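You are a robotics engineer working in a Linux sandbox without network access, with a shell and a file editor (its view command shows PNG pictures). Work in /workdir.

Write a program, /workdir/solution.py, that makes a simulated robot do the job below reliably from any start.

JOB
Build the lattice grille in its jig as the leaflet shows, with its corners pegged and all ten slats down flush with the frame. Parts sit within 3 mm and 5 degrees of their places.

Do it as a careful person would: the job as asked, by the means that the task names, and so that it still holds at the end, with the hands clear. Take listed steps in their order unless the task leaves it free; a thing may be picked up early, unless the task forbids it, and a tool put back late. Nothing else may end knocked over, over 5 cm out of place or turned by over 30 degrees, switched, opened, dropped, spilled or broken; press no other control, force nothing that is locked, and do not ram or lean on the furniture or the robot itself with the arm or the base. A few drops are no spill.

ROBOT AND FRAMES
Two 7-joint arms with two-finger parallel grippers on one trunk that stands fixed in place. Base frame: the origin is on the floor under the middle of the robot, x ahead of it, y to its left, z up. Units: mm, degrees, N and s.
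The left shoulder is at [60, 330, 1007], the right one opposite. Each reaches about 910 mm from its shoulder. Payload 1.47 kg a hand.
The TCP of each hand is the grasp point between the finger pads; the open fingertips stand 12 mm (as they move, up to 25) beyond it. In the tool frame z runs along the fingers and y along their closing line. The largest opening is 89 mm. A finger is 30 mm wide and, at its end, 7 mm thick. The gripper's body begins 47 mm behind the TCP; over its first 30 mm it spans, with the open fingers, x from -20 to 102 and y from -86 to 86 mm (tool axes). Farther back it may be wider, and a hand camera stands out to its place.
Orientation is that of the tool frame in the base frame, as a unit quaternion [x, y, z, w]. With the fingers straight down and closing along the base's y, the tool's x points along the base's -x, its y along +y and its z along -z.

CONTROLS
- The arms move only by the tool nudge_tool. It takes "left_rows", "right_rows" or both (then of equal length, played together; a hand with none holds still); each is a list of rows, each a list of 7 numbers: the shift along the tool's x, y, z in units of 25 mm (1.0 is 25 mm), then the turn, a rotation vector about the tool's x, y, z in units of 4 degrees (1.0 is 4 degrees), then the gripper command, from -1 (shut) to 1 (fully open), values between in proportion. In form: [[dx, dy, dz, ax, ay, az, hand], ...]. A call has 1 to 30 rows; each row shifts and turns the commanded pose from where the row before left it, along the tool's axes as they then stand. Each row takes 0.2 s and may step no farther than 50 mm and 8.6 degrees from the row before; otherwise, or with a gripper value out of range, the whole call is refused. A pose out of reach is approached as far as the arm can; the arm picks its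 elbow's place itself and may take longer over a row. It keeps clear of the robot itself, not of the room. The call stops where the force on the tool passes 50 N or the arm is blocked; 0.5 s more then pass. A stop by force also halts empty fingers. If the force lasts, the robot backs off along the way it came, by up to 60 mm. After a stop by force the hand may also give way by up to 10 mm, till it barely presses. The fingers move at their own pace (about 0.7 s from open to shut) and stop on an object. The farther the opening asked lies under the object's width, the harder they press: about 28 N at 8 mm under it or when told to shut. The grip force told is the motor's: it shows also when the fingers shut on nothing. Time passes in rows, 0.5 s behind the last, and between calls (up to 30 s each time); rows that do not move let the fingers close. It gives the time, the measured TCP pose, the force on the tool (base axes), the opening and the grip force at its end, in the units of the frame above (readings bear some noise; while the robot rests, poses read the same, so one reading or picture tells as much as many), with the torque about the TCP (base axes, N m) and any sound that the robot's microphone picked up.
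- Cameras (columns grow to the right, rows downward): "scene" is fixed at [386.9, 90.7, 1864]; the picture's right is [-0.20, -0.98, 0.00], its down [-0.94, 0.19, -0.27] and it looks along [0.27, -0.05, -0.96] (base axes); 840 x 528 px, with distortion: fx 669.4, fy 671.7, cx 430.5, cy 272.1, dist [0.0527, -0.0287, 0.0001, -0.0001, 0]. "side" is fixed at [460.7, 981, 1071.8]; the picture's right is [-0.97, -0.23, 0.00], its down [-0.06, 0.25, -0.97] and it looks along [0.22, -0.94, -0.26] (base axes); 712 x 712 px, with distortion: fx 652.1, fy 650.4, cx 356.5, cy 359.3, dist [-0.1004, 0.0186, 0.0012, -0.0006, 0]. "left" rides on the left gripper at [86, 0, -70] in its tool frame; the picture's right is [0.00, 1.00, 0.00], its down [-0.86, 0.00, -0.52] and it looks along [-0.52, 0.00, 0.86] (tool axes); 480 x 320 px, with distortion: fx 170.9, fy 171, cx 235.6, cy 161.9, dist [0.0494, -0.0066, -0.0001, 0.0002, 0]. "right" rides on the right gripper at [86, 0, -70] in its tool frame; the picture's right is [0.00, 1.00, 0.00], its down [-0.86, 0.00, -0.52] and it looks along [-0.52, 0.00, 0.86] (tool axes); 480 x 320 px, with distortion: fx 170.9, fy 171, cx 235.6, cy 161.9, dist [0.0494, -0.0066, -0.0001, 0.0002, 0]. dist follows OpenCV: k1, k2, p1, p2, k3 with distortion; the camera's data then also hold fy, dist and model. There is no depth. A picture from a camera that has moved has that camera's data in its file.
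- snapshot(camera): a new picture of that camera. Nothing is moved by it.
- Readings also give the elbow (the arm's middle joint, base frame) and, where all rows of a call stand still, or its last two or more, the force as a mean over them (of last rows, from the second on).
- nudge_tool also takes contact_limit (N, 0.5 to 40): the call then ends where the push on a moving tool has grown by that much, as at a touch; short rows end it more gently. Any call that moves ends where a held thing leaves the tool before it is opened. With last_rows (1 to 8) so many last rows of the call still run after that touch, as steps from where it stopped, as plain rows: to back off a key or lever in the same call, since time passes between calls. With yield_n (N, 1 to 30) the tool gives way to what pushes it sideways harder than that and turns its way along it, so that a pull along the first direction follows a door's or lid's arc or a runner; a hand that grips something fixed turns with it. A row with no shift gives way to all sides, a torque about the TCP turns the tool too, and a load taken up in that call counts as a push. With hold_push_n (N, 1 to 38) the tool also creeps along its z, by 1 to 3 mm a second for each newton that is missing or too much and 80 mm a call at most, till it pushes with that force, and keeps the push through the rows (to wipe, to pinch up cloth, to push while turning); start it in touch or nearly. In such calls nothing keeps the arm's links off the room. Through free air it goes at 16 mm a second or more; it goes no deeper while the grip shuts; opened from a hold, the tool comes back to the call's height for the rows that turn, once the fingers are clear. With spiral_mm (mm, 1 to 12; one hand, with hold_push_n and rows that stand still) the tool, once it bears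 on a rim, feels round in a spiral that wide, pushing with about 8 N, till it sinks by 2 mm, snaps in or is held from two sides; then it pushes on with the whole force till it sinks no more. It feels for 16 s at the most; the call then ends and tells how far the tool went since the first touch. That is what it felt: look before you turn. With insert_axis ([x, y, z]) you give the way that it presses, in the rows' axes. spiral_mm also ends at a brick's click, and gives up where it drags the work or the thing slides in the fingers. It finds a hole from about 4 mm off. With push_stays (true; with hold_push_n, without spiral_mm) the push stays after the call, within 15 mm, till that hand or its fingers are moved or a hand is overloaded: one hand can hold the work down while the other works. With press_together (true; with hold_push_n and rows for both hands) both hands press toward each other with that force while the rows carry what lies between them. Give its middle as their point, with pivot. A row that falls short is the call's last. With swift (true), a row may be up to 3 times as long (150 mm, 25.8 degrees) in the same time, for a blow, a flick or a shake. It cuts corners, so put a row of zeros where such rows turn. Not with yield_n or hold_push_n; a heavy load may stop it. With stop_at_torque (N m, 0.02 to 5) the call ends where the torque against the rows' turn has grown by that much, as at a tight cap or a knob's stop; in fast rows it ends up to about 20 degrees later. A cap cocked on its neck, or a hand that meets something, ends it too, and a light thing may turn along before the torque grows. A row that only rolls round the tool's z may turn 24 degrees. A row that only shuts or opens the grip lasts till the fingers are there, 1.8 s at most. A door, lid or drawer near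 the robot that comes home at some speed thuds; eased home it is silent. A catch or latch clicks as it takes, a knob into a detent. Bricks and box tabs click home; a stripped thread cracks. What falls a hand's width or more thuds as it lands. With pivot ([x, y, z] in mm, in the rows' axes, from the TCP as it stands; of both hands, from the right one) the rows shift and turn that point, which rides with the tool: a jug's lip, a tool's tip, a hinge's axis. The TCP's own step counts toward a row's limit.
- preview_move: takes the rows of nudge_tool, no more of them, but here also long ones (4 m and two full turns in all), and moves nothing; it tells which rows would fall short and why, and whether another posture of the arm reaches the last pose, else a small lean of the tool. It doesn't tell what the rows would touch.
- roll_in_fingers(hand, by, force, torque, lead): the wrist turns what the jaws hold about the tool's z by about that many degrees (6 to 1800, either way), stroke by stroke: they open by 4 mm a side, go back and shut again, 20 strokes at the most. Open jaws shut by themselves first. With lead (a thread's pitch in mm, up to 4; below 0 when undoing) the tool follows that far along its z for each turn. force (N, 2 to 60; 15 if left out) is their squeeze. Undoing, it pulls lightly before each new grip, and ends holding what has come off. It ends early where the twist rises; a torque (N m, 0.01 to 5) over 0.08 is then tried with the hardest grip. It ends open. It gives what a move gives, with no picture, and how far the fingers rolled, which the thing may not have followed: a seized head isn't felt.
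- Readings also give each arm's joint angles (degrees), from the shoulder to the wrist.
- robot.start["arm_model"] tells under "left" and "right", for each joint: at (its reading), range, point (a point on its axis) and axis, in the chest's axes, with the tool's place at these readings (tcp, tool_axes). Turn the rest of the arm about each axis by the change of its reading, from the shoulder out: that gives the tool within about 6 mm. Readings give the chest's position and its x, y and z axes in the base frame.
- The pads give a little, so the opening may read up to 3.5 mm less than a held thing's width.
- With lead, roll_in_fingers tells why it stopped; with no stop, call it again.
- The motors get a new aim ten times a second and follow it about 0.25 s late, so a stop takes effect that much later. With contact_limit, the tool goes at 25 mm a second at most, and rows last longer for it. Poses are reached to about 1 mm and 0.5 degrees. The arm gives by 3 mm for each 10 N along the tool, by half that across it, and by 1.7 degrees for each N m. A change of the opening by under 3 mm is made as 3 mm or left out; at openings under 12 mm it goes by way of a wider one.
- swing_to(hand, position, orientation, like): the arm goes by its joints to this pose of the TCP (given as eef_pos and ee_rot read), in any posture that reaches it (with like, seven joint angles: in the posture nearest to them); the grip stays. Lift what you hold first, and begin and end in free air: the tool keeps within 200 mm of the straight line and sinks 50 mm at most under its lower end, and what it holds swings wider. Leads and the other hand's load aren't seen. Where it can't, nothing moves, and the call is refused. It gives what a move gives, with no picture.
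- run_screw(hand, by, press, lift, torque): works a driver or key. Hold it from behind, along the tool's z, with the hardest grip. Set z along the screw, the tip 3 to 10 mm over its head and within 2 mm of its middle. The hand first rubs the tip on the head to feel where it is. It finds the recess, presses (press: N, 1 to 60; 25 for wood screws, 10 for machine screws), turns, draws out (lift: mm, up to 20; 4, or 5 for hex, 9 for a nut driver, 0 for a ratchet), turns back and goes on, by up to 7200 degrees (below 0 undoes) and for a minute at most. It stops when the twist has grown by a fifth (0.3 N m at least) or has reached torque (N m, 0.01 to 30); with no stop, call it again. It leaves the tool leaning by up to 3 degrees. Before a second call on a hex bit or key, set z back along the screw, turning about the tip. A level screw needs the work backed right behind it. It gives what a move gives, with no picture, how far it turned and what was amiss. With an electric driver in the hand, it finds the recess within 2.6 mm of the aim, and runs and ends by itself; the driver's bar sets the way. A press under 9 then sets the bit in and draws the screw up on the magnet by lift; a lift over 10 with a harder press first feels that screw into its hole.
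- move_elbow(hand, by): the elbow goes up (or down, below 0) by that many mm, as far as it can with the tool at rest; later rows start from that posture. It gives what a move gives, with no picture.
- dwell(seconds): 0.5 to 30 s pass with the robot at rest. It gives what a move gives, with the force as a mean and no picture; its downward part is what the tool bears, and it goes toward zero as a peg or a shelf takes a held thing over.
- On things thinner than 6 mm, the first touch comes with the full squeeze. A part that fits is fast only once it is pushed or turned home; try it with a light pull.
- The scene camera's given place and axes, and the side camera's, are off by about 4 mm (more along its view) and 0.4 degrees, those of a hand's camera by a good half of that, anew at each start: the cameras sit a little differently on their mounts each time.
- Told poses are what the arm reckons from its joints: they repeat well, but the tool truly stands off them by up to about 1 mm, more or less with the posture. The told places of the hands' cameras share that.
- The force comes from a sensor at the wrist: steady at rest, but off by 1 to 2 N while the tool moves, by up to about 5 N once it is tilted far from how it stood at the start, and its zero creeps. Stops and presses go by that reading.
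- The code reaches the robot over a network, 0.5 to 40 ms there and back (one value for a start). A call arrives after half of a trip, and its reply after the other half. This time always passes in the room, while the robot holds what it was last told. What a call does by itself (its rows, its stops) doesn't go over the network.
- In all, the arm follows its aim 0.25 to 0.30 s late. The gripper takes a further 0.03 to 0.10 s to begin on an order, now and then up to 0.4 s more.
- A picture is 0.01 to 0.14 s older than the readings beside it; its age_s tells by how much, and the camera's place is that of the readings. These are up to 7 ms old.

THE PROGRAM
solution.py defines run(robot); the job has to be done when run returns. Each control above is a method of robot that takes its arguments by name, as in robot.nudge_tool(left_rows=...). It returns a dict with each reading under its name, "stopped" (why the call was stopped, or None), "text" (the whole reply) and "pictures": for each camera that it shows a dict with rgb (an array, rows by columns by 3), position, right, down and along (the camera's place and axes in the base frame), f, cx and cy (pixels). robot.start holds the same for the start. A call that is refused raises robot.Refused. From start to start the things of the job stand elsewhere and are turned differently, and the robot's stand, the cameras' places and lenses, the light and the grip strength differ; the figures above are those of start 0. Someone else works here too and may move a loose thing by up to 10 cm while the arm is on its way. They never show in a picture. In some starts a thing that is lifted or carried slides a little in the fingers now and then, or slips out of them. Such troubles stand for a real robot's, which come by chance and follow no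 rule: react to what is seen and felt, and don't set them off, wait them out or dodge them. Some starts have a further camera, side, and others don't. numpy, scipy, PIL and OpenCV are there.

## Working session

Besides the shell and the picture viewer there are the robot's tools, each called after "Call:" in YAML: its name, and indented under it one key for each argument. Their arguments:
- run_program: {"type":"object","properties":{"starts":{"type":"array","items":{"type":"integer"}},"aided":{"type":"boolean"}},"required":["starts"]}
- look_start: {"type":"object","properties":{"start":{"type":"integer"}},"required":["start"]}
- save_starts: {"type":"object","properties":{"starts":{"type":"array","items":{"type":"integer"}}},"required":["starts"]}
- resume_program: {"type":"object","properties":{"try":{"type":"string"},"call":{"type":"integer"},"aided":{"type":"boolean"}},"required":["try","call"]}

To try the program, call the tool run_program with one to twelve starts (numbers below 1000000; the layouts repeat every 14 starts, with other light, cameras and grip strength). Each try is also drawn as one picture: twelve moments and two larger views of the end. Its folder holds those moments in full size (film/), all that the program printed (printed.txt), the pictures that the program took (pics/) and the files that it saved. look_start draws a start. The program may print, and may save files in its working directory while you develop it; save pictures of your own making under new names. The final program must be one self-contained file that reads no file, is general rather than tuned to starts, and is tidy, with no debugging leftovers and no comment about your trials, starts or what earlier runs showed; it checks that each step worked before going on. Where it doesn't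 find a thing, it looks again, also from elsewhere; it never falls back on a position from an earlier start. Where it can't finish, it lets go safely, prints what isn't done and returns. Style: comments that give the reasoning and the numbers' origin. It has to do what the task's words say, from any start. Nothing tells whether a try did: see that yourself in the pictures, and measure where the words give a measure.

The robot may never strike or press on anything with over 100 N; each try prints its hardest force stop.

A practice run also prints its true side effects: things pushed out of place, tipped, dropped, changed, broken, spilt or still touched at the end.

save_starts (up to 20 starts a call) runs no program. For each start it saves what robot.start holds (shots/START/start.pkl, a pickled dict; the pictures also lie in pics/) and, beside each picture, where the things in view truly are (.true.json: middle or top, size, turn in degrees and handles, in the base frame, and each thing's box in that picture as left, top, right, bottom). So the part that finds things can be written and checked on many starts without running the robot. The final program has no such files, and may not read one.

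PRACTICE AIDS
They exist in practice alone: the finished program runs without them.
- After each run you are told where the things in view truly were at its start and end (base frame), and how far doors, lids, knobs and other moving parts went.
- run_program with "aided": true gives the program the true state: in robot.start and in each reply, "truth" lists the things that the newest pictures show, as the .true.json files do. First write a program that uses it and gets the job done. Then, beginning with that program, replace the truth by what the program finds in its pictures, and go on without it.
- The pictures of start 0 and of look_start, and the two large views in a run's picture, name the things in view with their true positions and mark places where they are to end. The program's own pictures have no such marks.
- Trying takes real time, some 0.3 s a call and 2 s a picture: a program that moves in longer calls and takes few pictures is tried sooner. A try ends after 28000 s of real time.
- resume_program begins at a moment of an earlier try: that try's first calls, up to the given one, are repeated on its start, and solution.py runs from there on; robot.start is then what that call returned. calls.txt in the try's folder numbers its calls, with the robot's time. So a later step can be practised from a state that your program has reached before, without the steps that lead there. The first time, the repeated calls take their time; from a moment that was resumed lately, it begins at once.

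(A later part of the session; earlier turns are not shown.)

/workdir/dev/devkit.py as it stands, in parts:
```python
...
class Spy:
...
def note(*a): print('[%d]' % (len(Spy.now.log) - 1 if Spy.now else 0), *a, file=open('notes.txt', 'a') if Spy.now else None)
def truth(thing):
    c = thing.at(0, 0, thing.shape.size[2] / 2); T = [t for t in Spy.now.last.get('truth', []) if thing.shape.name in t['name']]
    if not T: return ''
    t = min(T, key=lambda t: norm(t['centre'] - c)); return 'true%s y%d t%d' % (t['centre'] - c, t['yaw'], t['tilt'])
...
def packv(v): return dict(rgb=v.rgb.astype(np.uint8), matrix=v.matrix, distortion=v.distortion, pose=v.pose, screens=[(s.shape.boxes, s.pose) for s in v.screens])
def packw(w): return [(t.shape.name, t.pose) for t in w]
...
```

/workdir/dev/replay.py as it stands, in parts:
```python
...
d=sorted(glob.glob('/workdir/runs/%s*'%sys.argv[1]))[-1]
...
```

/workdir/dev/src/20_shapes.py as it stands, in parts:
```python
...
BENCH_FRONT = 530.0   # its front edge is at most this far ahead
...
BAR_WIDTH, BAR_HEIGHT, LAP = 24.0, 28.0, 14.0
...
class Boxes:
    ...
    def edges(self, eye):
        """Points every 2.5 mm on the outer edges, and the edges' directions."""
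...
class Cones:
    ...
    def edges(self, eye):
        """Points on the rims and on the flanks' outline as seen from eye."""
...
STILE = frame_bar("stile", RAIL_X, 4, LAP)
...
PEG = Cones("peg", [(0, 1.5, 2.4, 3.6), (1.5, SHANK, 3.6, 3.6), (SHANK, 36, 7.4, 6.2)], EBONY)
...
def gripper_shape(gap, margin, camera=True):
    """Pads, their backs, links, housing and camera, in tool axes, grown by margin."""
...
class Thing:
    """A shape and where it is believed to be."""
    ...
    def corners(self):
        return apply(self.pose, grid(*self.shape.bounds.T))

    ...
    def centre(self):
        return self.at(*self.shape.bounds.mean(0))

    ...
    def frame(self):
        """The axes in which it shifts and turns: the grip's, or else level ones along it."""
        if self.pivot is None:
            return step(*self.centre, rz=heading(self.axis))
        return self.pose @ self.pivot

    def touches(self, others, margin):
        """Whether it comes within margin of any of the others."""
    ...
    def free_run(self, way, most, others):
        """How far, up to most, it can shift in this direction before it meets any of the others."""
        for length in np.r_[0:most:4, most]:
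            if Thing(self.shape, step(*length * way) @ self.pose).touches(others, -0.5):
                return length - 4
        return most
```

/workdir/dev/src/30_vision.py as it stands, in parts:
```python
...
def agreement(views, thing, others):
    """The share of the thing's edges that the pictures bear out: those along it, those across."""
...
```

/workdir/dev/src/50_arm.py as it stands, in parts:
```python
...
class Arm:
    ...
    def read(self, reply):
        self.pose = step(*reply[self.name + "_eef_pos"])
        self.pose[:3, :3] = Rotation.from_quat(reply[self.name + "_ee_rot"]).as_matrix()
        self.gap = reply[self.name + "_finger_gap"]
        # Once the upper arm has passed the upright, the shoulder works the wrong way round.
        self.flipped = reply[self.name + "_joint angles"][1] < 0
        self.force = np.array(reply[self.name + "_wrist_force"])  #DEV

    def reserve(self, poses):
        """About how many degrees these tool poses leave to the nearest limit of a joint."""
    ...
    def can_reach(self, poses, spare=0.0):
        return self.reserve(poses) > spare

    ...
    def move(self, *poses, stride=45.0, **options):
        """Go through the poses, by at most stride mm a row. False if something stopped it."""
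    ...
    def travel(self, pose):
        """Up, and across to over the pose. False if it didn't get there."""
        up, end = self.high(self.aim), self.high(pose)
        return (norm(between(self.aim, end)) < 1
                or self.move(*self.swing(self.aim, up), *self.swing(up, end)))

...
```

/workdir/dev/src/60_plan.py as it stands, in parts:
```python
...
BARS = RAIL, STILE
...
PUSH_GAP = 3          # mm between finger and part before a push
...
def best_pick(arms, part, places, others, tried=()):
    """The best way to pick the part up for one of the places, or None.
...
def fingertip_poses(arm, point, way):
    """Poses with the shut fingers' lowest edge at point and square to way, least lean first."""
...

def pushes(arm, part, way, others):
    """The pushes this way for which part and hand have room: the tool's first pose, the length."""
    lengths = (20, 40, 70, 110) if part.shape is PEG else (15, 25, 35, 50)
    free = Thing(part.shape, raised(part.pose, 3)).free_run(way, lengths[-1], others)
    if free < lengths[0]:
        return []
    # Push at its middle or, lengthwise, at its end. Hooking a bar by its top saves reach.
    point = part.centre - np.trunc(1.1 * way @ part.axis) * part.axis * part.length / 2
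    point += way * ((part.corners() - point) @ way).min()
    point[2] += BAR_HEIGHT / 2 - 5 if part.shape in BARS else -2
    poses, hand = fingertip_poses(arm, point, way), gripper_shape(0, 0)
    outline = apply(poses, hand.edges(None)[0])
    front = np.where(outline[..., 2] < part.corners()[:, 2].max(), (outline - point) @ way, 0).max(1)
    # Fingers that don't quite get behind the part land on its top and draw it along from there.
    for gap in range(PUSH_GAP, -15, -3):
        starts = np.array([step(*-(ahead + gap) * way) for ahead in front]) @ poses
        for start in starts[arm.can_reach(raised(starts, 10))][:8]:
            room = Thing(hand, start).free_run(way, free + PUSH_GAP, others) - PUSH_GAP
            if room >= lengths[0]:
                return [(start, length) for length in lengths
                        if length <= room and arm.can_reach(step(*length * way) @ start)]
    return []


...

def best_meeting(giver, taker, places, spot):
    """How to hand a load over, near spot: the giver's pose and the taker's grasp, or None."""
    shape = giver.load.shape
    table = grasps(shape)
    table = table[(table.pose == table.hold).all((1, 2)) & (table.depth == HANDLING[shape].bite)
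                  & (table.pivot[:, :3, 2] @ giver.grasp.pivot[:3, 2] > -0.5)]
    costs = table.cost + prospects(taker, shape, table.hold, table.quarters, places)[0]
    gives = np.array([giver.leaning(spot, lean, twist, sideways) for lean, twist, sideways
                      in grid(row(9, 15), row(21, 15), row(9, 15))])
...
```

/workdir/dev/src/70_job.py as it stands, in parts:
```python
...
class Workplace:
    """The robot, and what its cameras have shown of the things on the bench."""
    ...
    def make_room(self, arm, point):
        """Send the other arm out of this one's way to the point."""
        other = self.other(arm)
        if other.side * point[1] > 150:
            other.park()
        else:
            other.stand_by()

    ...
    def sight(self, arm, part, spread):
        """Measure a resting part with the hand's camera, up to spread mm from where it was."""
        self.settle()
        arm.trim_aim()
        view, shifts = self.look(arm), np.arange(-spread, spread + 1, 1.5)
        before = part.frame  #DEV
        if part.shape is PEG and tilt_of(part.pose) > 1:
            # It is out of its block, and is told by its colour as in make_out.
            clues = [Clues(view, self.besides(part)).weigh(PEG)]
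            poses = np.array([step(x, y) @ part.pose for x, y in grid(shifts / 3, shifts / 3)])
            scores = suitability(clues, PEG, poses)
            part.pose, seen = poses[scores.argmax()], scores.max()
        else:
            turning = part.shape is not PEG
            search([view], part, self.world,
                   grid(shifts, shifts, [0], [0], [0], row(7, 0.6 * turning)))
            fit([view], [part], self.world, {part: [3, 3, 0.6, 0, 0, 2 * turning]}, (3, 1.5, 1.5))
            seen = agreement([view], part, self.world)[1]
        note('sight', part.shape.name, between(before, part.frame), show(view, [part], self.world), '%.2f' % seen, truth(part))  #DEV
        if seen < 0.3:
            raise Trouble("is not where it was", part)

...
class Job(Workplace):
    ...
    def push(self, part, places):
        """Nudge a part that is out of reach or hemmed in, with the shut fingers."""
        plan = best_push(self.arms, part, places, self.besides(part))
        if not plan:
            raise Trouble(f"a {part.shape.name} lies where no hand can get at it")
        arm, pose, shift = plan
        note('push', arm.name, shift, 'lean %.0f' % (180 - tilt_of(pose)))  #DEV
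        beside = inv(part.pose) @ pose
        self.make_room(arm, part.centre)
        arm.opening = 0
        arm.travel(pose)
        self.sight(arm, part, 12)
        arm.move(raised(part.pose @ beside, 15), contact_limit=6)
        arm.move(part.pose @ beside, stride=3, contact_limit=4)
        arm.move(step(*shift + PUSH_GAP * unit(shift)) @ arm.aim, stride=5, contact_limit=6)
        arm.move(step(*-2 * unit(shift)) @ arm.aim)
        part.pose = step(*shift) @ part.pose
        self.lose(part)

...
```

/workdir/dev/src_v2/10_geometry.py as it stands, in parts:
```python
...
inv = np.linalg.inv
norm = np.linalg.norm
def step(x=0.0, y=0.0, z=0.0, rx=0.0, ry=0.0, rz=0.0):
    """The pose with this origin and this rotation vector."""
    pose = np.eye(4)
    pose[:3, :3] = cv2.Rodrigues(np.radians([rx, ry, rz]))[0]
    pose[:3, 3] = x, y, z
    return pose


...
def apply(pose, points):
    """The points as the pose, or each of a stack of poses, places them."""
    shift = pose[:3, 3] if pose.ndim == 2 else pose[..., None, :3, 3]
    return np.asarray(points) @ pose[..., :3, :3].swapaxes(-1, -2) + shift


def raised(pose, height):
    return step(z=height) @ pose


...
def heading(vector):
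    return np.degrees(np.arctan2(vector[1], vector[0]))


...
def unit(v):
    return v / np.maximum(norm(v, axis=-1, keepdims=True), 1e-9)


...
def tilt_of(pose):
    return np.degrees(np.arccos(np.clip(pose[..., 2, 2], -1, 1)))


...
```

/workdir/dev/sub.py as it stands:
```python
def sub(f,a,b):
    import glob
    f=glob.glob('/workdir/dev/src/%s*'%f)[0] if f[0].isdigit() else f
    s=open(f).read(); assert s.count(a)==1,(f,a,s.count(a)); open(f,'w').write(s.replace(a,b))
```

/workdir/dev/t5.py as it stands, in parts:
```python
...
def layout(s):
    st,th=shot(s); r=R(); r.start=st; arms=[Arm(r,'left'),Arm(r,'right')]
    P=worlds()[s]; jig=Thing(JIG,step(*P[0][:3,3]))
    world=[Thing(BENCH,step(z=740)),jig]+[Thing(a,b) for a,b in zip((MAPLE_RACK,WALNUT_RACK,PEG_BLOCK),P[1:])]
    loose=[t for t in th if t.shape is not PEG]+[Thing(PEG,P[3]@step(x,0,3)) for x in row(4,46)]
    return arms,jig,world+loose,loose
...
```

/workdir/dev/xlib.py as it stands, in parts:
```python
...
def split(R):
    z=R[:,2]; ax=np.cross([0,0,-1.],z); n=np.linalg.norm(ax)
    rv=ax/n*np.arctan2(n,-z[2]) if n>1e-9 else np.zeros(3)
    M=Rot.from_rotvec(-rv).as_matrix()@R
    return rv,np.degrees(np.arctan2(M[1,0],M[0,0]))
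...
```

```bash
cd /workdir/dev && cat devkit.py build.py sub.py replay.py k2.py keep.py t9.py d4.py n.sh lib.py; ls . ../runs
```

```text
# ---- dev only ----
import pickle as _pk, os as _os, time as _tm
np.set_printoptions(precision=2, suppress=True, linewidth=200)
class Spy:
    now = None
    def __init__(s, robot):
        s.r = robot; s.start = robot.start; s.Refused = robot.Refused; s.log = [('start', {}, robot.start)]; s.last = dict(robot.start); Spy.now = s
    def __getattr__(s, n):
        def call(**k):
            r = getattr(s.r, n)(**k); s.log.append((n, k, r)); s.last.update(r)
            if 'thud' in r.get('text', ''): note('   THUD')
            if r.get('stopped'): note('   STOP', r['stopped'][11:18] + (' touch' if 'as was asked' in r['stopped'] else r['stopped'][18:200]))
            return r
        return call
    def save(s): _pk.dump(s.log, open('log.pkl', 'wb'))
def note(*a): print('[%d]' % (len(Spy.now.log) - 1 if Spy.now else 0), *a, file=open('notes.txt', 'a') if Spy.now else None)
def truth(thing):
    c = thing.at(0, 0, thing.shape.size[2] / 2); T = [t for t in Spy.now.last.get('truth', []) if thing.shape.name in t['name']]
    if not T: return ''
    t = min(T, key=lambda t: norm(t['centre'] - c)); return 'true%s y%d t%d' % (t['centre'] - c, t['yaw'], t['tilt'])
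def show(view, things, others, tag=''):
    im = cv2.resize(view.rgb[..., ::-1].astype(np.uint8), None, fx=2, fy=2, interpolation=cv2.INTER_CUBIC); out = []
    for t in things:
        o = Outline(view, t, others)
        if len(o):
            m, f = o.measure(1.5); ok = f & (abs(m) < 1)
            for p, k in zip(o.pixels, ok): cv2.circle(im, tuple(((p + .5) * 2 - .5).round().astype(int).tolist()), 1, (0, 255, 255) if k else (0, 0, 255), -1)
            out.append('%d/%.2f/%.2f' % (len(o), ok.mean(), np.median(abs(m[f])) if f.any() else 9))
        else: out.append('-')
    _os.makedirs('seen', exist_ok=True); show.n = getattr(show, 'n', 0) + 1
    cv2.imwrite('seen/%03d%s.jpg' % (show.n, tag), im); return '#%d %s' % (show.n, out[0])
def six(p): return between(np.eye(4), p)
def preset(robot):
    job = Job(robot); job.jig.pose = step(734.83, 20.2, 739.85, rz=.04)
    job.arms[0].mount.pose = step(0.24, -0.21, -2.02, -0.04, 0.07, 0.12); job.arms[1].mount.pose = step(1.53, 2.75, 0.54, 0.03, -0.06, -0.22)
    return job
_SH = {s.name: s for s in (RAIL, STILE, PEG, MAPLE_SLAT, WALNUT_SLAT, JIG, BENCH, PEG_BLOCK, MAPLE_RACK, WALNUT_RACK)}
RESUME, UPTO = None, 99
def state(job): return dict(world=[(t.shape.name, t.pose, t in job.strays, job.built.get(t)) for t in job.world], lost=packw(job.lost), first=job.first_sight and (job.first_sight.tones.astype(np.float16), job.first_sight.far.astype(np.float16)) if not hasattr(job, 'ff') else job.ff, tried=job.tried, mounts=[m.pose for m in (job.scene_mount, job.arms[0].mount, job.arms[1].mount)], aims=[(a.aim, a.opening) for a in job.arms])
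def checkpoint(job):
    n = len(Spy.now.log) - 1 + (RESUME[1] if RESUME else 0); _pk.dump(state(job), open('cp%d.pkl' % n, 'wb')); note('== checkpoint', n, 'built', len(job.built))
    if not hasattr(job, 'ff'): job.ff = _os.path.abspath('cp%d.pkl' % n)
def restore(job, f=None):
    if not RESUME and not f: return False
    d = _pk.load(open(f or '/workdir/runs/%s/cp%d.pkl' % RESUME, 'rb')); job.world = []
    for name, pose, stray, built in d['world']:
        t = Thing(_SH[name], pose); job.world.append(t)
        if stray: job.strays.add(t)
        if built is not None: job.built[t] = built
    job.bench, job.jig = job.world[:2]; job.lost = [Thing(_SH[a], p) for a, p in d['lost']]; job.tried = d['tried']
    first = _pk.load(open(d['first'], 'rb'))['first'] if isinstance(d['first'], str) else d['first']
    job.first_sight = Clues.__new__(Clues); job.first_sight.tones, job.first_sight.far = (a.astype(np.float32) for a in first)
    for m, p in zip((job.scene_mount, job.arms[0].mount, job.arms[1].mount), d['mounts']): m.pose = p
    for a, (p, o) in zip(job.arms, d['aims']): a.aim, a.opening = p, o
    return True
def describe(g):
    M = (inv(g.pivot) @ g.pose @ inv(DOWN))[:3, :3]; roll, mp, _ = Rotation.from_matrix(M).as_euler('XYZ', degrees=True)
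    return 'q%d s%.0f t%.0f p%.0f r%.0f d%.0f' % (g.quarters, g.pivot[0, 3] / 33.4, g.pivot[0, 0], -mp, roll, g.depth)
def packv(v): return dict(rgb=v.rgb.astype(np.uint8), matrix=v.matrix, distortion=v.distortion, pose=v.pose, screens=[(s.shape.boxes, s.pose) for s in v.screens])
def packw(w): return [(t.shape.name, t.pose) for t in w]
DROP, SEED = {}, 0      # shape name -> chance per long carry
_init = Job.__init__
def _job_init(self, robot): _init(self, robot); Spy.job = self
Job.__init__ = _job_init
def _nudge(s, **k):
    call = s.__getattr__('nudge_tool'); h = 'left' if 'left_rows' in k else 'right'; arm = s.job.arms[h == 'right']; rows = k[h + '_rows']
    if 'rng' not in s.__dict__: s.rng = np.random.default_rng(SEED + int(1000 * abs(s.start['left_eef_pos'][0]))); s.dropped = []
    if arm.load and len(k) == 1 and norm(np.sum(rows, 0)[:3]) > 3 and arm.load not in s.dropped and s.rng.random() < DROP.get(arm.load.shape.name.split()[0], 0):
        n = int(s.rng.integers(2, max(3, int(len(rows) * s.rng.choice([0.5, 1]))))); rows = [list(r) for r in rows[:n + 2]]; s.dropped.append(arm.load)
        for r in rows[n:]: r[6] = float(2 * (arm.grasp.width + 16) / OPEN - 1)
        note('   TEST DROP', arm.load.shape.name, n, len(k[h + '_rows'])); call(**{h + '_rows': rows})
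        return dict(call(**{h + '_rows': [[0] * 6 + [-1]]}), stopped='the held thing left the tool')
    return call(**k)
Spy.nudge_tool = _nudge
"""build.py [experiment.py] [NAME=value] | final"""
import glob,sys,re
src=''.join(open(f).read() for f in sorted(glob.glob('/workdir/dev/src/[1-9]*.py')))
if sys.argv[1:]==['final']:
    src=''.join(l for l in src.splitlines(True) if '#DEV' not in l).replace('  #FINAL','').rstrip()+'\n'
else:
    src=''.join(l for l in src.splitlines(True) if '#FINAL' not in l)
    src+=open('/workdir/dev/devkit.py').read()
    for f in sys.argv[1:]: src+=f+'\n' if '=' in f else open(f).read()
    src+='''
_run = run
def run(robot):
    spy = Spy(robot)
    try: _run(spy)
    except Exception:
        import traceback; note(traceback.format_exc(limit=-3))
    finally: spy.save(); note('cpu %.0f' % _tm.process_time(), 'time', spy.last['time'])
'''
compile(src,'s','exec'); open('/workdir/solution.py','w').write(src); print(len(src.splitlines()),'lines')
def sub(f,a,b):
    import glob
    f=glob.glob('/workdir/dev/src/%s*'%f)[0] if f[0].isdigit() else f
    s=open(f).read(); assert s.count(a)==1,(f,a,s.count(a)); open(f,'w').write(s.replace(a,b))
"""replay.py run [NAME=value ...]: the present code on the logged replies of a run"""
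import sys,glob,os,pickle,shutil
d=sorted(glob.glob('/workdir/runs/%s*'%sys.argv[1]))[-1]
for _f in sorted(glob.glob('/workdir/dev/src/[1-9]*.py'))+['/workdir/dev/devkit.py']: exec(compile(''.join('\n' if '#FINAL' in l else l for l in open(_f)),_f,'exec'))
for l in open(d+'/solution.py'):
    if l.startswith(('RESUME=','UPTO=')): exec(l)
for a in sys.argv[2:]: exec(a if '=' in a else open(a).read())
class End(BaseException): pass
class Replay:
    Refused=KeyError
    def __init__(s): s.L=pickle.load(open(d+'/log.pkl','rb')); s.start=s.L[0][2]; s.i=0
    def __getattr__(s,n):
        def call(**k):
            key=lambda n,k:(n,k.get('camera'),'left_rows' in k,'contact_limit' in k)
            if s.i+1>=len(s.L): raise End
            if key(n,k)!=key(*s.L[s.i+1][:2]):
                if n=='nudge_tool' and key(n,k)==key(*s.L[s.i][:2]): return s.L[s.i][2]
                if key(*s.L[s.i][:2])==key(*s.L[s.i+1][:2]): s.i+=1; return call(**k)
                print('diverged at',s.i+1,key(n,k),key(*s.L[s.i+1][:2])); raise End
            s.i+=1; return s.L[s.i][2]
        return call
shutil.rmtree('/workdir/runs/000_replay',ignore_errors=True); os.makedirs('/workdir/runs/000_replay'); os.chdir('/workdir/runs/000_replay')
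try: run(Spy(Replay()))
except End: pass
_guess=guess
def guess(clues,part):
    _guess(clues,part); print('guess',part.centre,suitability(clues,part.shape,part.pose[None]))
    if len(clues)==1:
        c=clues[0]; o=c.odds; im=np.zeros(o.shape+(3,),np.uint8); im[...,2]=np.clip(o,0,1)*255; im[...,1]=np.clip(o,0,1)*255; im[...,0]=np.clip(-o,0,1)*160
        guess.n=getattr(guess,'n',0)+1
        cv2.imwrite('/workdir/dev/out/g%s_%d.png'%(d[-1],guess.n),np.hstack([im,c.view.rgb[...,::-1].astype(np.uint8)]))
import atexit
_K={}; _show=show
def show(view,things,others,tag=''):
    r=_show(view,things,others,tag); _K[show.n]=dict(view=packv(view),world=packw(others),k=others.index(things[0])); return r
atexit.register(lambda:_pk.dump(_K,open('/workdir/dev/keep.pkl','wb')))
# offline: the plan for every layout
from t5 import *
import t5
exec(open('devkit.py').read().split('DROP, SEED')[0].split('def describe')[1].join(['def describe','']).split('def packv')[0])
for s in range(14):
    arms,jig,world,loose=layout(s); st,_=shot(s); r=R(); r.start=st
    job=Job(r); job.world=world; job.bench,job.jig=world[:2]; line='%2d x%d'%(s,jig.pose[0,3]); t0=time.process_time()
    while job.vacancies() and line.count('PUSH')<5:
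        shape=job.vacancies()[0][0]; seats=[q for k,q in job.vacancies() if k is shape]
        parts=[p for p in job.loose() if p.shape is shape]
        picks=[best_pick(job.arms,p,job.places(p,seats),job.besides(p)) for p in parts]
        if not any(picks):
            p=min(parts,key=lambda p:p.centre[0]); t1=time.process_time(); plan=best_push(job.arms,p,job.places(p,seats),job.besides(p))
            if not plan: line+=' NOPUSH'; break
            line+=' PUSH%s l%d(%.0fs)'%(plan[2][:2].round(),180-tilt_of(plan[1]),time.process_time()-t1); p.pose=step(*plan[2])@p.pose; continue
        k=min(filter(None,picks),key=lambda k:k.cost); pl=job.places(k.part,seats)
        _,[n]=prospects(k.arm,shape,k.grasp.hold[None],k.grasp.quarters,pl)
        if shape in BARS or k.cost>10: line+=' [%s %s %s %.0f]'%(shape.name[0],k.arm.name[0],describe(k.grasp)[3:],k.cost)
        if n<0: line+=' HANDOVER'; n=0
        k.part.pose=pl[n][0]
        if is_among(pl[n][0],seats): job.built[k.part]=pl[n][0]
        else: line+='>'
    print(line,'%.0fs'%(time.process_time()-t0),flush=True)
from lib import *
import time
def vis(c):
    o=c.odds; im=np.zeros(o.shape+(3,),np.uint8); im[...,2]=np.clip(o,0,1)*255; im[...,1]=np.clip(o,0,1)*255; im[...,0]=np.clip(-o,0,1)*160; return im
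def crop(im,v,p,sc,w=200,h=130):
    c=(v.project(p.centre[None])[0]*sc).astype(int); k=0.4 if p.shape is PEG else 1
    w,h=int(w*sc*k),int(h*sc*k)
    return cv2.resize(cv2.getRectSubPix(im,(2*w,2*h),tuple(map(float,c))),(300,195),interpolation=cv2.INTER_AREA)
for r in sys.argv[1:]:
    D=pickle.load(open(glob.glob(f'/workdir/runs/{r}/drops.pkl')[0],'rb')); extra=[]; ims=[]
    first=Clues(unv(D[0]['first'][0]),unw(D[0]['first'][1]))
    for i,d in enumerate(D):
        t0=time.time()
        w=unw(d['world'])+extra; V=[unv(v) for v in d['views']]; sh=[s for s in HANDLING if s.name==d['name']][0]
        C=[Clues(V[0],w).weigh(sh,first)]+[Clues(v,w).weigh(sh) for v in V[1:]]
        p=Thing(sh,step(600,0,900)); s0=guess(C[:1],p); c0=p.centre
        s1=guess(C,p); c1=p.centre
        ok=make_out(C,p,w); t=d['truth']
        print(r,i,sh.name,'scene %.2f'%s0,c0-p.centre,'all %.2f'%s1,c1-p.centre,ok,'| err',t and (p.centre-t['centre'],round(wrapped(heading(p.pose[:,0])-t['yaw'])),round(tilt_of(p.pose)-t['tilt'])),'%.0fs'%(time.time()-t0))
        print('      ',*p.trials[p.trials.sum(1).argsort()[::-1]][:5])
        extra.append(p)
        ims+=[crop(vis(C[0]),V[0],p,1,110,72),crop(vis(C[1]),V[1],p,1)]+[crop(draw(v,[p],w),v,p,2) for v in V[1:]]
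    cv2.imwrite(f'out/{r}.png',mont(ims,5))
#!/bin/bash
# print the notes of a run, compactly
d=$(ls -d /workdir/runs/${1:-}* | tail -1); sed -E 's/ +/ /g; s/\[ /[/g; s/ \]/]/g; s/([ [\/-])0\./\1./g' $d/notes.txt
"""dev: load the sources as one namespace"""
import glob,pickle,json,sys,os
for _f in sorted(glob.glob('/workdir/dev/src/[1-9]*.py')): exec(compile(open(_f).read(),_f,'exec'))
from mont import mont
np.set_printoptions(precision=2,suppress=True,linewidth=170)
SHAPES={'long frame rail':RAIL,'short frame stile':STILE,'maple slat':MAPLE_SLAT,'walnut slat':WALNUT_SLAT,'corner peg':PEG}
def shot(s):
    st=pickle.load(open(f'/workdir/shots/{s}/start.pkl','rb')); th={}
    for f in glob.glob(f'/workdir/shots/{s}/pics/*.true.json'):
        for t in json.load(open(f))['things']: th[t['name'],tuple(t['centre'])]=t
    return st,[Thing(SHAPES[t['name']],step(*t['centre'][:2],t['foot_top_z'][0],rz=t['yaw'])) for t in th.values()]
def draw(view,things,others,sc=2):
    im=cv2.resize(view.rgb[...,::-1].astype(np.uint8),None,fx=sc,fy=sc,interpolation=cv2.INTER_CUBIC)
    for t in things:
        o=Outline(view,t,others)
        if len(o):
            m,f=o.measure(1.5)
            for p,ok in zip(o.pixels,f&(abs(m)<1)): cv2.circle(im,tuple(((p+.5)*sc-.5).round().astype(int).tolist()),1,(0,255,255) if ok else (0,0,255),-1)
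    return im
_SH = {s.name: s for s in (RAIL, STILE, PEG, MAPLE_SLAT, WALNUT_SLAT, JIG, BENCH, PEG_BLOCK, MAPLE_RACK, WALNUT_RACK)}
@functools.cache
def _keep(): return pickle.load(open('/workdir/dev/keep.pkl','rb'))
def unv(d):
    v=View.__new__(View); v.rgb=d['rgb'].astype(np.float32); v.matrix=d['matrix']; v.distortion=d['distortion']; v.told=d['pose']; v.mount=Offset(); v.slop=Offset()
    v.screens=[Thing(Boxes('gripper',b),p) for b,p in d['screens']]; return v
def unw(w): return [Thing(_SH[a],p) for a,p in w]
def kept(n):
    d=_keep()[n]; w=unw(d['world']); return unv(d['view']),w[d['k']],w
.:
build.py
crop.py
d0.py
d1.py
d2.py
d3.py
d4.py
d5.py
d6.py
devkit.py
e1.py
e2.py
e3.py
e4.py
e5.py
e6.py
geo.json
geo.pkl
geo.py
k2.py
keep.pkl
keep.py
lib.py
mont.py
n.sh
out
rect.py
replay.py
src
src_v1
src_v2
sub.py
t1.py
t10.py
t2.py
t3.py
t4.py
t5.py
t6.py
t7.py
t8.py
t9.py
tab.py
v0.py
worlds.pkl
xlib.py

../runs:
000_replay
002_start0
003_start0
004_start0
005_start0
006_start0
007_start0
008_start0
009_start0
010_start0
011_start0
012_start0
013_start0
014_start1
014_start2
014_start3
014_start4
014_start5
014_start6
015_start5
015_start6
016_start5
016_start6
017_start6
018_start5
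019_start7
019_start8
020_start2
020_start3
020_start4
020_start5
```

View /workdir/start0/pics/000_scene.png

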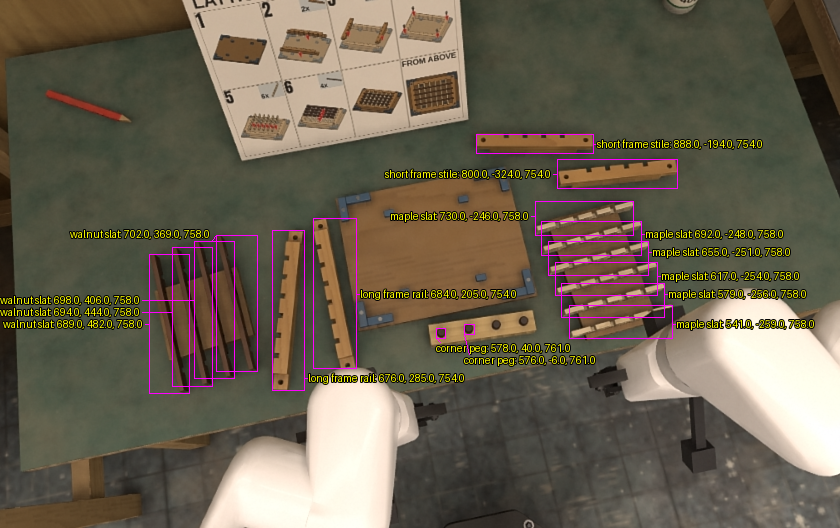

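```bash
cd /workdir/dev && cat t5.py | head -40; grep -n "def drag" -A32 src_v2/*.py | cut -d- -f3- | head -60; ./n.sh 020_start4 | tail -8
```

```text
from lib import *
import time
class R: pass
def describe(c,shape):
    if not c: return 'NONE'
    g=c.grasp; flip=g[0,0]<0; M=(step(rz=180*flip)@g@inv(DOWN))[:3,:3]; roll,mp,_=Rotation.from_matrix(M).as_euler('XYZ',degrees=True)
    t=next(t for t in tilts(shape) if c.arm.can_reach(c.goal@step(rx=t)@g) and c.arm.can_reach(raised(c.goal@step(rx=t)@g,30)))
    if shape is PEG: return '%s p%.0f'%(c.arm.name[0],180-tilt_of(g))
    return '%s s%.0f p%.0f'%(c.arm.name[0],g[0,3]/33.4,-mp)+(' r%.0f'%roll if abs(roll)>1 else '')+(' T%d'%t if t else '')
def worlds():
    if os.path.exists('worlds.pkl'): return pickle.load(open('worlds.pkl','rb'))
    W={}
    for s in range(14):
        st,th=shot(s); v=View(st['pictures']['scene'],Offset()); w=[Thing(BENCH,step(z=740))]; d=[]
        for shape in JIG,loaded(MAPLE_RACK,MAPLE_SLAT,6),loaded(WALNUT_RACK,WALNUT_SLAT,4),PEG_BLOCK:
            t=Thing(shape,step(z=740)); find(v,t,w); w.append(t)
            if 'rack' in shape.name: d.append(np.mean([q.pose[:2,3] for q in th if q.shape.name[:3]==shape.name[:3]],0)-t.pose[:2,3])
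        W[s]=[step(*np.mean(d,0))@t.pose for t in w[1:]]
    pickle.dump(W,open('worlds.pkl','wb')); return W
def layout(s):
    st,th=shot(s); r=R(); r.start=st; arms=[Arm(r,'left'),Arm(r,'right')]
    P=worlds()[s]; jig=Thing(JIG,step(*P[0][:3,3]))
    world=[Thing(BENCH,step(z=740)),jig]+[Thing(a,b) for a,b in zip((MAPLE_RACK,WALNUT_RACK,PEG_BLOCK),P[1:])]
    loose=[t for t in th if t.shape is not PEG]+[Thing(PEG,P[3]@step(x,0,3)) for x in row(4,46)]
    return arms,jig,world+loose,loose
if __name__=='__main__':
  for s in range(14):
    arms,jig,world,loose=layout(s); line='%2d x%d'%(s,jig.pose[0,3]); t0=time.process_time()
    for shape,seat in SEATS:
        goal=jig.pose@seat; line+=' |'
        for k in range(40):
            O=[(best_start(arms,t,goal,[o for o in world if o is not t]),t) for t in loose if t.shape is shape]
            ok=[o for o in O if o[0]]
            if not ok:
                t=min((o[1] for o in O),key=lambda t:t.pose[0,3])
                if shape is STILE: t.pose=t.pose@step(y=-10); line+='<'; continue
                line+='NONE'; break
            c,t=min(ok,key=lambda o:o[0].cost); line+=describe(c,shape); t.pose=c.goal
            if norm((c.goal-goal)[:3,3])<1: break
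            line+=' > '
src_v2/70_job.py:252:    def drag(self, thing):
        """Hook shut fingers behind a bar that is out of reach and draw it a step nearer."""
        arm = min(self.arms, key=lambda arm: norm(thing.at(0, 0, 0) - arm.shoulder))
        out = (thing.at(0, 0, 0) - arm.shoulder)[:2]
        flip = step(rz=180 * (out @ thing.pose[:2, 1] < 0))
        bar = thing.pose @ flip
        loose = [other for other in self.besides(thing) if other not in (self.bench, self.jig)]
        lengths = [length for length in np.arange(np.clip(norm(out) - 785, 15, 35), 5, -5)
                   if not Thing(thing.shape, bar @ step(y=-length)).touches(loose, 5)]
        hooks = []
        for roll, pitch in sorted(grid(range(20, 58, 2), row(7, 7)), key=lambda a: a[0] + 2 * abs(a[1])):
            pose = step(rx=roll) @ step(ry=-pitch) @ DOWN
            tips = apply(pose, grid(row(2, 24), row(2, 14), [finger_length(0)]))
            low = tips[tips[:, 2] < tips[:, 2].min() + 0.1].mean(0)
            hooks.append(flip @ step(*[0, BAR_WIDTH / 2 + 7, BAR_HEIGHT - 5] - low) @ pose)
        hook = next(hook for hook in hooks if arm.can_reach(raised(thing.pose @ hook, 10)))
        note('drag', lengths[0], 180 - tilt_of(hook))  #DEV
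        self.other(arm).stand_by()
        arm.opening = 0
        arm.travel(raised(thing.pose @ hook, 30))
        self.sight(arm, thing, 12)
        arm.move(raised(thing.pose @ hook, 10))
        arm.move(thing.pose @ hook, stride=3, contact_limit=5)
        arm.move(step(*-(lengths[0] + 3) * bar[:3, 1]) @ arm.aim, stride=5, contact_limit=6)
        arm.move(step(*2 * bar[:3, 1]) @ arm.aim, raised(arm.aim, 40))
        self.relocate(thing)
        note('dragged', six(thing.pose), truth(thing))  #DEV

    def places(self, part, seats):
        """Where the part may be put next, with the cost of each place."""
        shape, others = part.shape, self.besides(part)
        places = [(seats[0] @ step(rz=turn), 0) for turn in shape.turns]
        if shape is PEG:
[149] above [.28 -.1 16.68 .32 .38 -.01]
[154] held [.18 -.07 .1 -.07 .02 -.14] #30 102/1.00/.18 #31 131/.81/.08 [.87 .82]
[154] dipped [.16 -.05 9.07 -.06 .01 .06] [.2 -.1 -.3]
[160] placed [.41 .06 -.21 .02 .12 .25] #32 147/1.00/.18 #33 154/.81/.10 [.96 .88] [.8 .62] true[.11 -.22 .09] y-180 t0
[160] == checkpoint 160 built 3
[160] TROUBLE a stile lies where no hand can get at it
[160] GAVE UP a stile lies where no hand can get at it
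[164] cpu 23 time 283.6
```

```bash
cd /workdir/dev && cat > t11.py <<'E'
from t5 import *
for s in (4,5):
    arms,jig,world,loose=layout(s)
    st=sorted([p for p in loose if p.shape is STILE],key=lambda p:p.centre[0]); world.remove(st[0]); part=st[1]; others=[o for o in world if o is not part]
    print(s,part.centre,heading(part.axis)); arm=arms[1]
    for turn in range(0,360,90):
        way=(part.frame@step(rz=turn))[:3,0]
        free = Thing(part.shape, raised(part.pose, 3)).free_run(way, 50, others)
        point = part.centre - np.trunc(1.1 * way @ part.axis) * part.axis * part.length / 2
        point += way * ((part.corners() - point) @ way).min()
        point[2] += BAR_HEIGHT / 2 - 5
        poses, hand = fingertip_poses(arm, point, way), gripper_shape(0, 0)
        outline = apply(poses, hand.edges(None)[0])
        front = np.where(outline[..., 2] < part.corners()[:, 2].max(), (outline - point) @ way, 0).max(1)
        starts = np.array([step(*-(ahead + 3) * way) for ahead in front]) @ poses
        r=arm.reserve(raised(starts,10)); i=r.argmax()
        print('  ',way,free,point,'best reserve',r[i],'lean',180-tilt_of(starts[i]),'front',front[i], [arm.reserve(step(*l*way)@starts[i]).round(1) for l in (15,25,35,50)], Thing(hand,starts[i]).free_run(way,53,others))
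E
timeout 300 python t11.py
```

```text
4 [ 911. -221.  754.] -95.0
   [-0.09 -1.    0.  ] 50 [ 920.01 -117.99  763.  ] best reserve -2.738012702089577 lean 48.00000000000003 front 4.939668236254519 [np.float64(-1.1), np.float64(-1.2), np.float64(-3.0), np.float64(-5.0)] 53
   [ 1.   -0.09  0.  ] 50 [ 899.05 -219.95  763.  ] best reserve 8.388805350281991 lean 36.0 front 8.052185964874843 [np.float64(1.9), np.float64(-3.0), np.float64(-7.9), np.float64(-15.2)] 53
   [0.09 1.   0.  ] 50 [ 901.99 -324.01  763.  ] best reserve 8.620722787932806 lean 36.0 front 15.289601530286287 [np.float64(7.8), np.float64(7.3), np.float64(6.8), np.float64(5.8)] 53
   [-1.    0.09  0.  ] 50 [ 922.95 -222.05  763.  ] best reserve 0.05654647630353793 lean 48.0 front 8.932057176251496 [np.float64(-6.7), np.float64(-9.9), np.float64(-12.6), np.float64(-16.1)] 53
5 [ 923. -288.  754.] -78.0
   [ 0.21 -0.98  0.  ] 50 [ 901.5  -186.86  763.  ] best reserve 5.483452554346627 lean 40.0 front 6.9829001330222376 [np.float64(5.2), np.float64(4.9), np.float64(4.6), np.float64(3.9)] 53
   [0.98 0.21 0.  ] 50 [ 911.26 -290.49  763.  ] best reserve 6.969374094182399 lean 36.0 front 6.512403421143061 [np.float64(-0.8), np.float64(-5.7), np.float64(-10.6), np.float64(-18.0)] 53
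   [-0.21  0.98  0.  ] 50 [ 944.5  -389.14  763.  ] best reserve -2.7357025345619945 lean 48.0 front 4.731163985166958 [np.float64(-1.4), np.float64(-0.3), np.float64(-2.0), np.float64(-3.9)] 53
   [-0.98 -0.21  0.  ] 50 [ 934.74 -285.51  763.  ] best reserve -3.4320653481574936 lean 48.0 front 10.448493209961745 [np.float64(-4.0), np.float64(-7.9), np.float64(-10.9), np.float64(-14.7)] 53
```

```bash
cd /workdir/dev && cat > /tmp/e.py <<'E'
import sys; sys.path.insert(0,'/workdir/dev')
from sub import sub
s=open('/workdir/dev/src/60_plan.py').read()
a=s.index('def pushes('); b=s.index('def best_meeting(')
s=s[:a]+'''Push = collections.namedtuple("Push", "arm start end shift")


def pushes(arm, part, way, others):
    """The pushes in this direction for which part and hand have room."""
    lengths = np.array((20, 40, 70, 110) if part.shape is PEG else (15, 25, 35, 50))
    free = Thing(part.shape, raised(part.pose, 3)).free_run(way, lengths[-1], others)
    if free < lengths[0]:
        return
    # Push at its middle or, lengthwise, at its end. Hooking a bar by its top saves reach.
    point = part.centre - np.trunc(1.1 * way @ part.axis) * part.axis * part.length / 2
    point += way * ((part.corners() - point) @ way).min()
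    point[2] += BAR_HEIGHT / 2 - 5 if part.shape in BARS else -2
    poses, hand = fingertip_poses(arm, point, way), gripper_shape(0, 0)
    outline = apply(poses, hand.edges(None)[0])
    low = outline[..., 2] < part.corners()[:, 2].max()
    poses[:, :3, 3] -= np.outer((low * ((outline - point) @ way)).max(1), way)
    # Fingers that don't quite get behind the part land on its top and draw it along from there.
    for gap in range(PUSH_GAP, -15, -3):
        starts = step(*-gap * way) @ poses
        for start in starts[arm.can_reach(raised(starts, 10))][:8]:
            room = Thing(hand, start).free_run(way, free + PUSH_GAP, others) - PUSH_GAP
            for length in lengths[lengths <= room]:
                # At the limit of its reach, the hand has to change its lean on the way.
                ends = step(*(length + max(gap, 0)) * way) @ starts
                turns = tilt_of(inv(start) @ ends) + 90 * (ends[:, :, 0] @ start[:, 0] < 0.8)
                turns[~arm.can_reach(ends)] = np.inf
                if turns.min() < 20:
                    yield Push(arm, start, ends[turns.argmin()], length * way)
            if room >= lengths[0]:
                return


def best_push(arms, part, places, others):
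    """The shortest push that lets the part be picked up, else the one that brings it nearest."""
    def distance(push):
        return min(norm(part.centre + push.shift - arm.shoulder) for arm in arms)

    near = [other for other in others if part.touches([other], 200)]
    ways = [(part.frame @ step(rz=turn))[:3, 0]
            for turn in range(0, 360, 15 if part.shape is PEG else 90)]
    options = [push for way in ways
               for arm in sorted(arms, key=lambda arm: norm(part.centre - arm.shoulder))
               for push in pushes(arm, part, way, near)
               if way[0] > 0 or (part.centre + push.shift)[0] > BENCH_FRONT + 30]
    for push in sorted(options, key=lambda push: norm(push.shift).round()):
        # The part may lag behind the fingers.
        results = [Thing(part.shape, step(*share * push.shift) @ part.pose) for share in (1, 0.7)]
        if all(best_pick(arms, result, places, others) for result in results):
            return push
    return min(options, key=distance, default=None)


'''+s[b:]
open('/workdir/dev/src/60_plan.py','w').write(s)
sub('70','''        arm, pose, shift = plan
        note('push', arm.name, shift, 'lean %.0f' % (180 - tilt_of(pose)))  #DEV
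        beside = inv(part.pose) @ pose
        self.make_room(arm, part.centre)
        arm.opening = 0
        arm.travel(pose)
        self.sight(arm, part, 12)
        arm.move(raised(part.pose @ beside, 15), contact_limit=6)
        arm.move(part.pose @ beside, stride=3, contact_limit=4)
        arm.move(step(*shift + PUSH_GAP * unit(shift)) @ arm.aim, stride=5, contact_limit=6)
''','''        arm, start, end, shift = plan
        note('push', arm.name, shift, 'lean %.0f %.0f' % (180 - tilt_of(start), 180 - tilt_of(end)))  #DEV
        start, end = inv(part.pose) @ start, inv(part.pose) @ end
        self.make_room(arm, part.centre)
        arm.opening = 0
        arm.travel(part.pose @ start)
        self.sight(arm, part, 12)
        arm.move(raised(part.pose @ start, 15), contact_limit=6)
        arm.move(part.pose @ start, stride=3, contact_limit=4)
        arm.move(arm.aim @ inv(start) @ end, stride=5, contact_limit=6)
''')
sub('70','''            seen = agreement([view], part, self.world)[1]
''','''            seen = agreement([view], part, self.world).max() - 0.25
''')
E
python /tmp/e.py; sed -i "s/line+=' PUSH%s l%d(%.0fs)'%(plan\[2\]\[:2\].round(),180-tilt_of(plan\[1\]),time.process_time()-t1); p.pose=step(\*plan\[2\])@p.pose/line+=' PUSH%s l%d-%d(%.0fs)'%(plan[3][:2].round(),180-tilt_of(plan[1]),180-tilt_of(plan[2]),time.process_time()-t1); p.pose=step(*plan[3])@p.pose/" t9.py; timeout 550 python t9.py | sed -E 's/\[[^]]*\]>//g' | cut -c1-250
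```

```text
 0 x734  [r l s2 t-1 p30 r0 d18 35] [r l s0 t1 p10 r0 d18 0] [s r s0 t-1 p35 r-6 d18 6] PUSH[-15.   3.] l39-39(0s)  [s l s0 t1 p30 r0 d18 2] [w l s-1 t1 p20 r0 d12 17] 5s
 1 x735  [r l s1 t-1 p30 r0 d18 35] [r l s0 t1 p10 r0 d18 0] [s r s1 t-1 p30 r-9 d18 9] PUSH[-35.  -1.] l32-32(0s) [s r s0 t1 p10 r15 d18 8] [w l s-1 t1 p20 r0 d12 19] 3s
 2 x734  [r l s2 t-1 p30 r0 d18 35] [r l s0 t1 p10 r0 d18 0] [s r s1 t-1 p25 r-12 d18 10]  [s r s0 t1 p10 r0 d18 0] [w l s-1 t1 p15 r-0 d12 20] 2s
 3 x734  [r l s2 t-1 p25 r-0 d18 34] [r l s0 t1 p10 r0 d18 0] [s r s0 t-1 p35 r-18 d18 12] PUSH[-35.  -1.] l32-32(0s) [s r s0 t1 p5 r15 d18 8] [w l s-2 t1 p15 r-0 d12 19] 2s
 4 x735  [r l s2 t-1 p30 r0 d18 35] [r l s0 t1 p10 r0 d18 0] [s r s0 t-1 p40 r-12 d18 9] PUSH[-50.   4.] l48-38(0s)  [s l s0 t1 p30 r0 d18 2] [w l s-1 t1 p20 r0 d12 17] 3s
 5 x734  [r l s2 t-1 p25 r-0 d18 34] [r l s0 t1 p10 r0 d18 0]  [s l s0 t-1 p10 r0 d18 0] PUSH[-49. -10.] l46-37(0s) PUSH[-15.  -3.] l32-32(0s) [s r s0 t1 p10 r18 d18 9] [w l s-2 t1 p15 r-0 d12 19] 3s
 6 x734  [r l s2 t-1 p30 r0 d18 35] [r l s0 t1 p10 r0 d18 0] [s r s0 t-1 p35 r-15 d18 10] PUSH[-35.   2.] l35-35(0s) [s r s0 t1 p5 r18 d18 10] [w l s-1 t1 p20 r0 d12 17] 2s
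 7 x733  [r l s2 t-1 p25 r-0 d18 34] [r l s0 t1 p10 r0 d18 0] [s r s0 t-1 p35 r-6 d18 6] [s r s0 t1 p10 r18 d18 9] [w l s-1 t1 p20 r0 d12 17] 2s
 8 x732  [r l s1 t-1 p35 r0 d18 34] [r l s0 t1 p10 r0 d18 0] [s r s0 t-1 p35 r-12 d18 8] PUSH[-15.   1.] l28-28(0s) [s r s0 t1 p10 r18 d18 9] [w l s-1 t1 p20 r0 d12 17] 3s
 9 x735  [r l s2 t-1 p30 r0 d18 35] [r l s0 t1 p10 r0 d18 0]  [s l s0 t-1 p10 r0 d18 0] PUSH[-50.  -1.] l39-35(0s) [s r s0 t1 p10 r18 d18 9] [w l s-1 t1 p15 r-0 d12 20] 3s
10 x734  [r l s2 t-1 p25 r-0 d18 34] [r l s0 t1 p10 r0 d18 0] [s r s0 t-1 p35 r-6 d18 6] [s r s0 t1 p10 r18 d18 9] [w l s-1 t1 p15 r-0 d12 18] 2s
11 x736  [r l s1 t-1 p35 r0 d18 36] [r l s0 t1 p10 r0 d18 0] [s r s0 t-1 p40 r-9 d18 8] PUSH[-15.   2.] l28-28(0s) [s r s0 t1 p5 r18 d18 10] [w l s-1 t1 p20 r0 d12 19] 3s
12 x734  [r l s2 t-1 p30 r0 d18 35] [r l s0 t1 p10 r0 d18 0] [s r s0 t-1 p35 r-6 d18 6] PUSH[-23.  -9.] l39-37(0s) [s r s-1 t1 p15 r18 d18 12] [w l s-1 t1 p20 r0 d12 17] 2s
13 x734  [r l s2 t-1 p30 r0 d18 35] [r l s0 t1 p10 r0 d18 0]  [s l s0 t-1 p10 r0 d18 0] [s r s-2 t1 p15 r18 d18 18] [w l s-1 t1 p20 r0 d12 17] 2s
```

```bash
cd /workdir/dev && cat > /tmp/e.py <<'E'
import sys; sys.path.insert(0,'/workdir/dev')
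from sub import sub
sub('70','''            seen = agreement([view], part, self.world).max() - 0.25
''','''            there = agreement([view], part, self.world).max() > 0.55
''')
sub('70','''part.pose, seen = poses[scores.argmax()], scores.max()''','''part.pose, there = poses[scores.argmax()], scores.max() > 0.3''')
sub('70',''''%.2f' % seen, truth(part))  #DEV
        if seen < 0.3:''','''agreement([view], part, self.world), truth(part))  #DEV
        if not there:''')
E
python /tmp/e.py
cat > k3.py <<'E'
_locate=Workplace.locate; _review=Workplace.review
def _rv(self,scene):
    _review(self,scene); _rv.n=getattr(_rv,'n',0)+1
    _pk.dump(dict(view=packv(scene),world=packw(self.world),name=self.lost[0].shape.name,first=(self.first_sight.tones,self.first_sight.far),pose=self.lost[0].pose,truth=Spy.now.last.get('truth')),open('/workdir/dev/out/case_%s_%d.pkl'%(d.split('/')[-1],_rv.n),'wb'))
Workplace.review=_rv
E
git -C /workdir status >/dev/null 2>&1; for r in 020_start2 020_start3; do timeout 280 python replay.py $r k3.py | tail -3; done; ls out/case*; grep -h "sight" ../runs/020_start[23]/notes.txt | grep peg | sed -E 's/ +/ /g' | head -20
```

```text
Setback: the stile has slipped out of the fingers.
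diverged at 566 ('nudge_tool', None, True, True) ('nudge_tool', None, True, False)
Not finished: a maple slat is lost and nowhere in sight.
Not built in: 5 x maple slat.
Not built in: 4 x walnut slat.
out/case_020_start2_1.pkl
out/case_020_start3_1.pkl
out/case_020_start3_2.pkl
[224] sight peg [-1.57 -1.47 -0.05 0. 0. -2.17] #52 24/1.00/0.16 0.83 true[-0.47 92.93 -0.22] y-90 t0
[227] sight peg [-0.18 -0.03 -0.1 0. 0. 1.47] #53 20/0.95/0.27 0.74 true[-0.5 93.1 -0.12] y-90 t0
[255] sight peg [-0.38 -2.06 0.04 0. 0. -1.6 ] #58 25/1.00/0.13 0.83 true[-0.32 45.74 -0.31] y-90 t0
[258] sight peg [ 0.29 0.27 -0.04 0. 0. 0.59] #59 26/1.00/0.17 0.83 true[-0.06 45.44 -0.27] y-90 t0
[286] sight peg [-0.18 -2.72 -0.06 0. 0. -1.16] #64 26/1.00/0.16 0.83 true[-1.25 -0.47 -0.21] y-89 t0
[289] sight peg [ 0.27 -0.07 -0.21 0. 0. 2.71] #65 22/0.82/0.56 0.74 true[-1.32 -0.73 0.01] y-89 t0
[317] sight peg [ 0.45 -2.88 -0.05 0. 0. 0.12] #70 26/1.00/0.18 0.83 true[-1.66 -0.09 -0.21] y-90 t0
[320] sight peg [-0.03 0.54 -0.17 0. 0. 4.43] #71 22/0.77/0.48 0.68 true[-1.12 -0.06 -0.05] y-90 t0
[210] sight peg [ 1.56 -0.13 0.01 -0. -0. -177.19] #49 24/1.00/0.12 0.83 true[17.58 90.96 -0.43] y-101 t0
[213] sight peg [ -0.24 -0.19 -0.08 0. 0. -61.83] #50 26/0.92/0.17 0.79 true[17.29 90.84 -0.35] y-101 t0
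[241] sight peg [ 1.89 0.28 0.06 0. 0. -66.51] #55 25/1.00/0.09 0.83 true[ 8.95 45.59 -0.47] y-101 t0
[244] sight peg [ -0.49 -0.07 -0.02 0. 0. -78.01] #56 26/0.92/0.11 0.79 true[ 9.07 45.12 -0.45] y-101 t0
[272] sight peg [ 1.66 0.45 0.02 0. 0. 162.56] #61 26/1.00/0.10 0.83 true[-0.07 0.29 -0.43] y-101 t0
[275] sight peg [ 0.3 -0.3 -0.14 0. 0. -12.38] #62 26/0.77/0.38 0.76 true[ 0. -0.13 -0.29] y-101 t0
[303] sight peg [ 1.18 0.93 0.01 0. 0. 35.59] #67 26/1.00/0.10 0.83 true[ 0.05 0.62 -0.42] y-101 t0
[306] sight peg [ 0.13 0.06 -0.09 0. 0. 43.88] #68 30/0.87/0.27 0.80 true[-0.05 0.52 -0.33] y-101 t0
```

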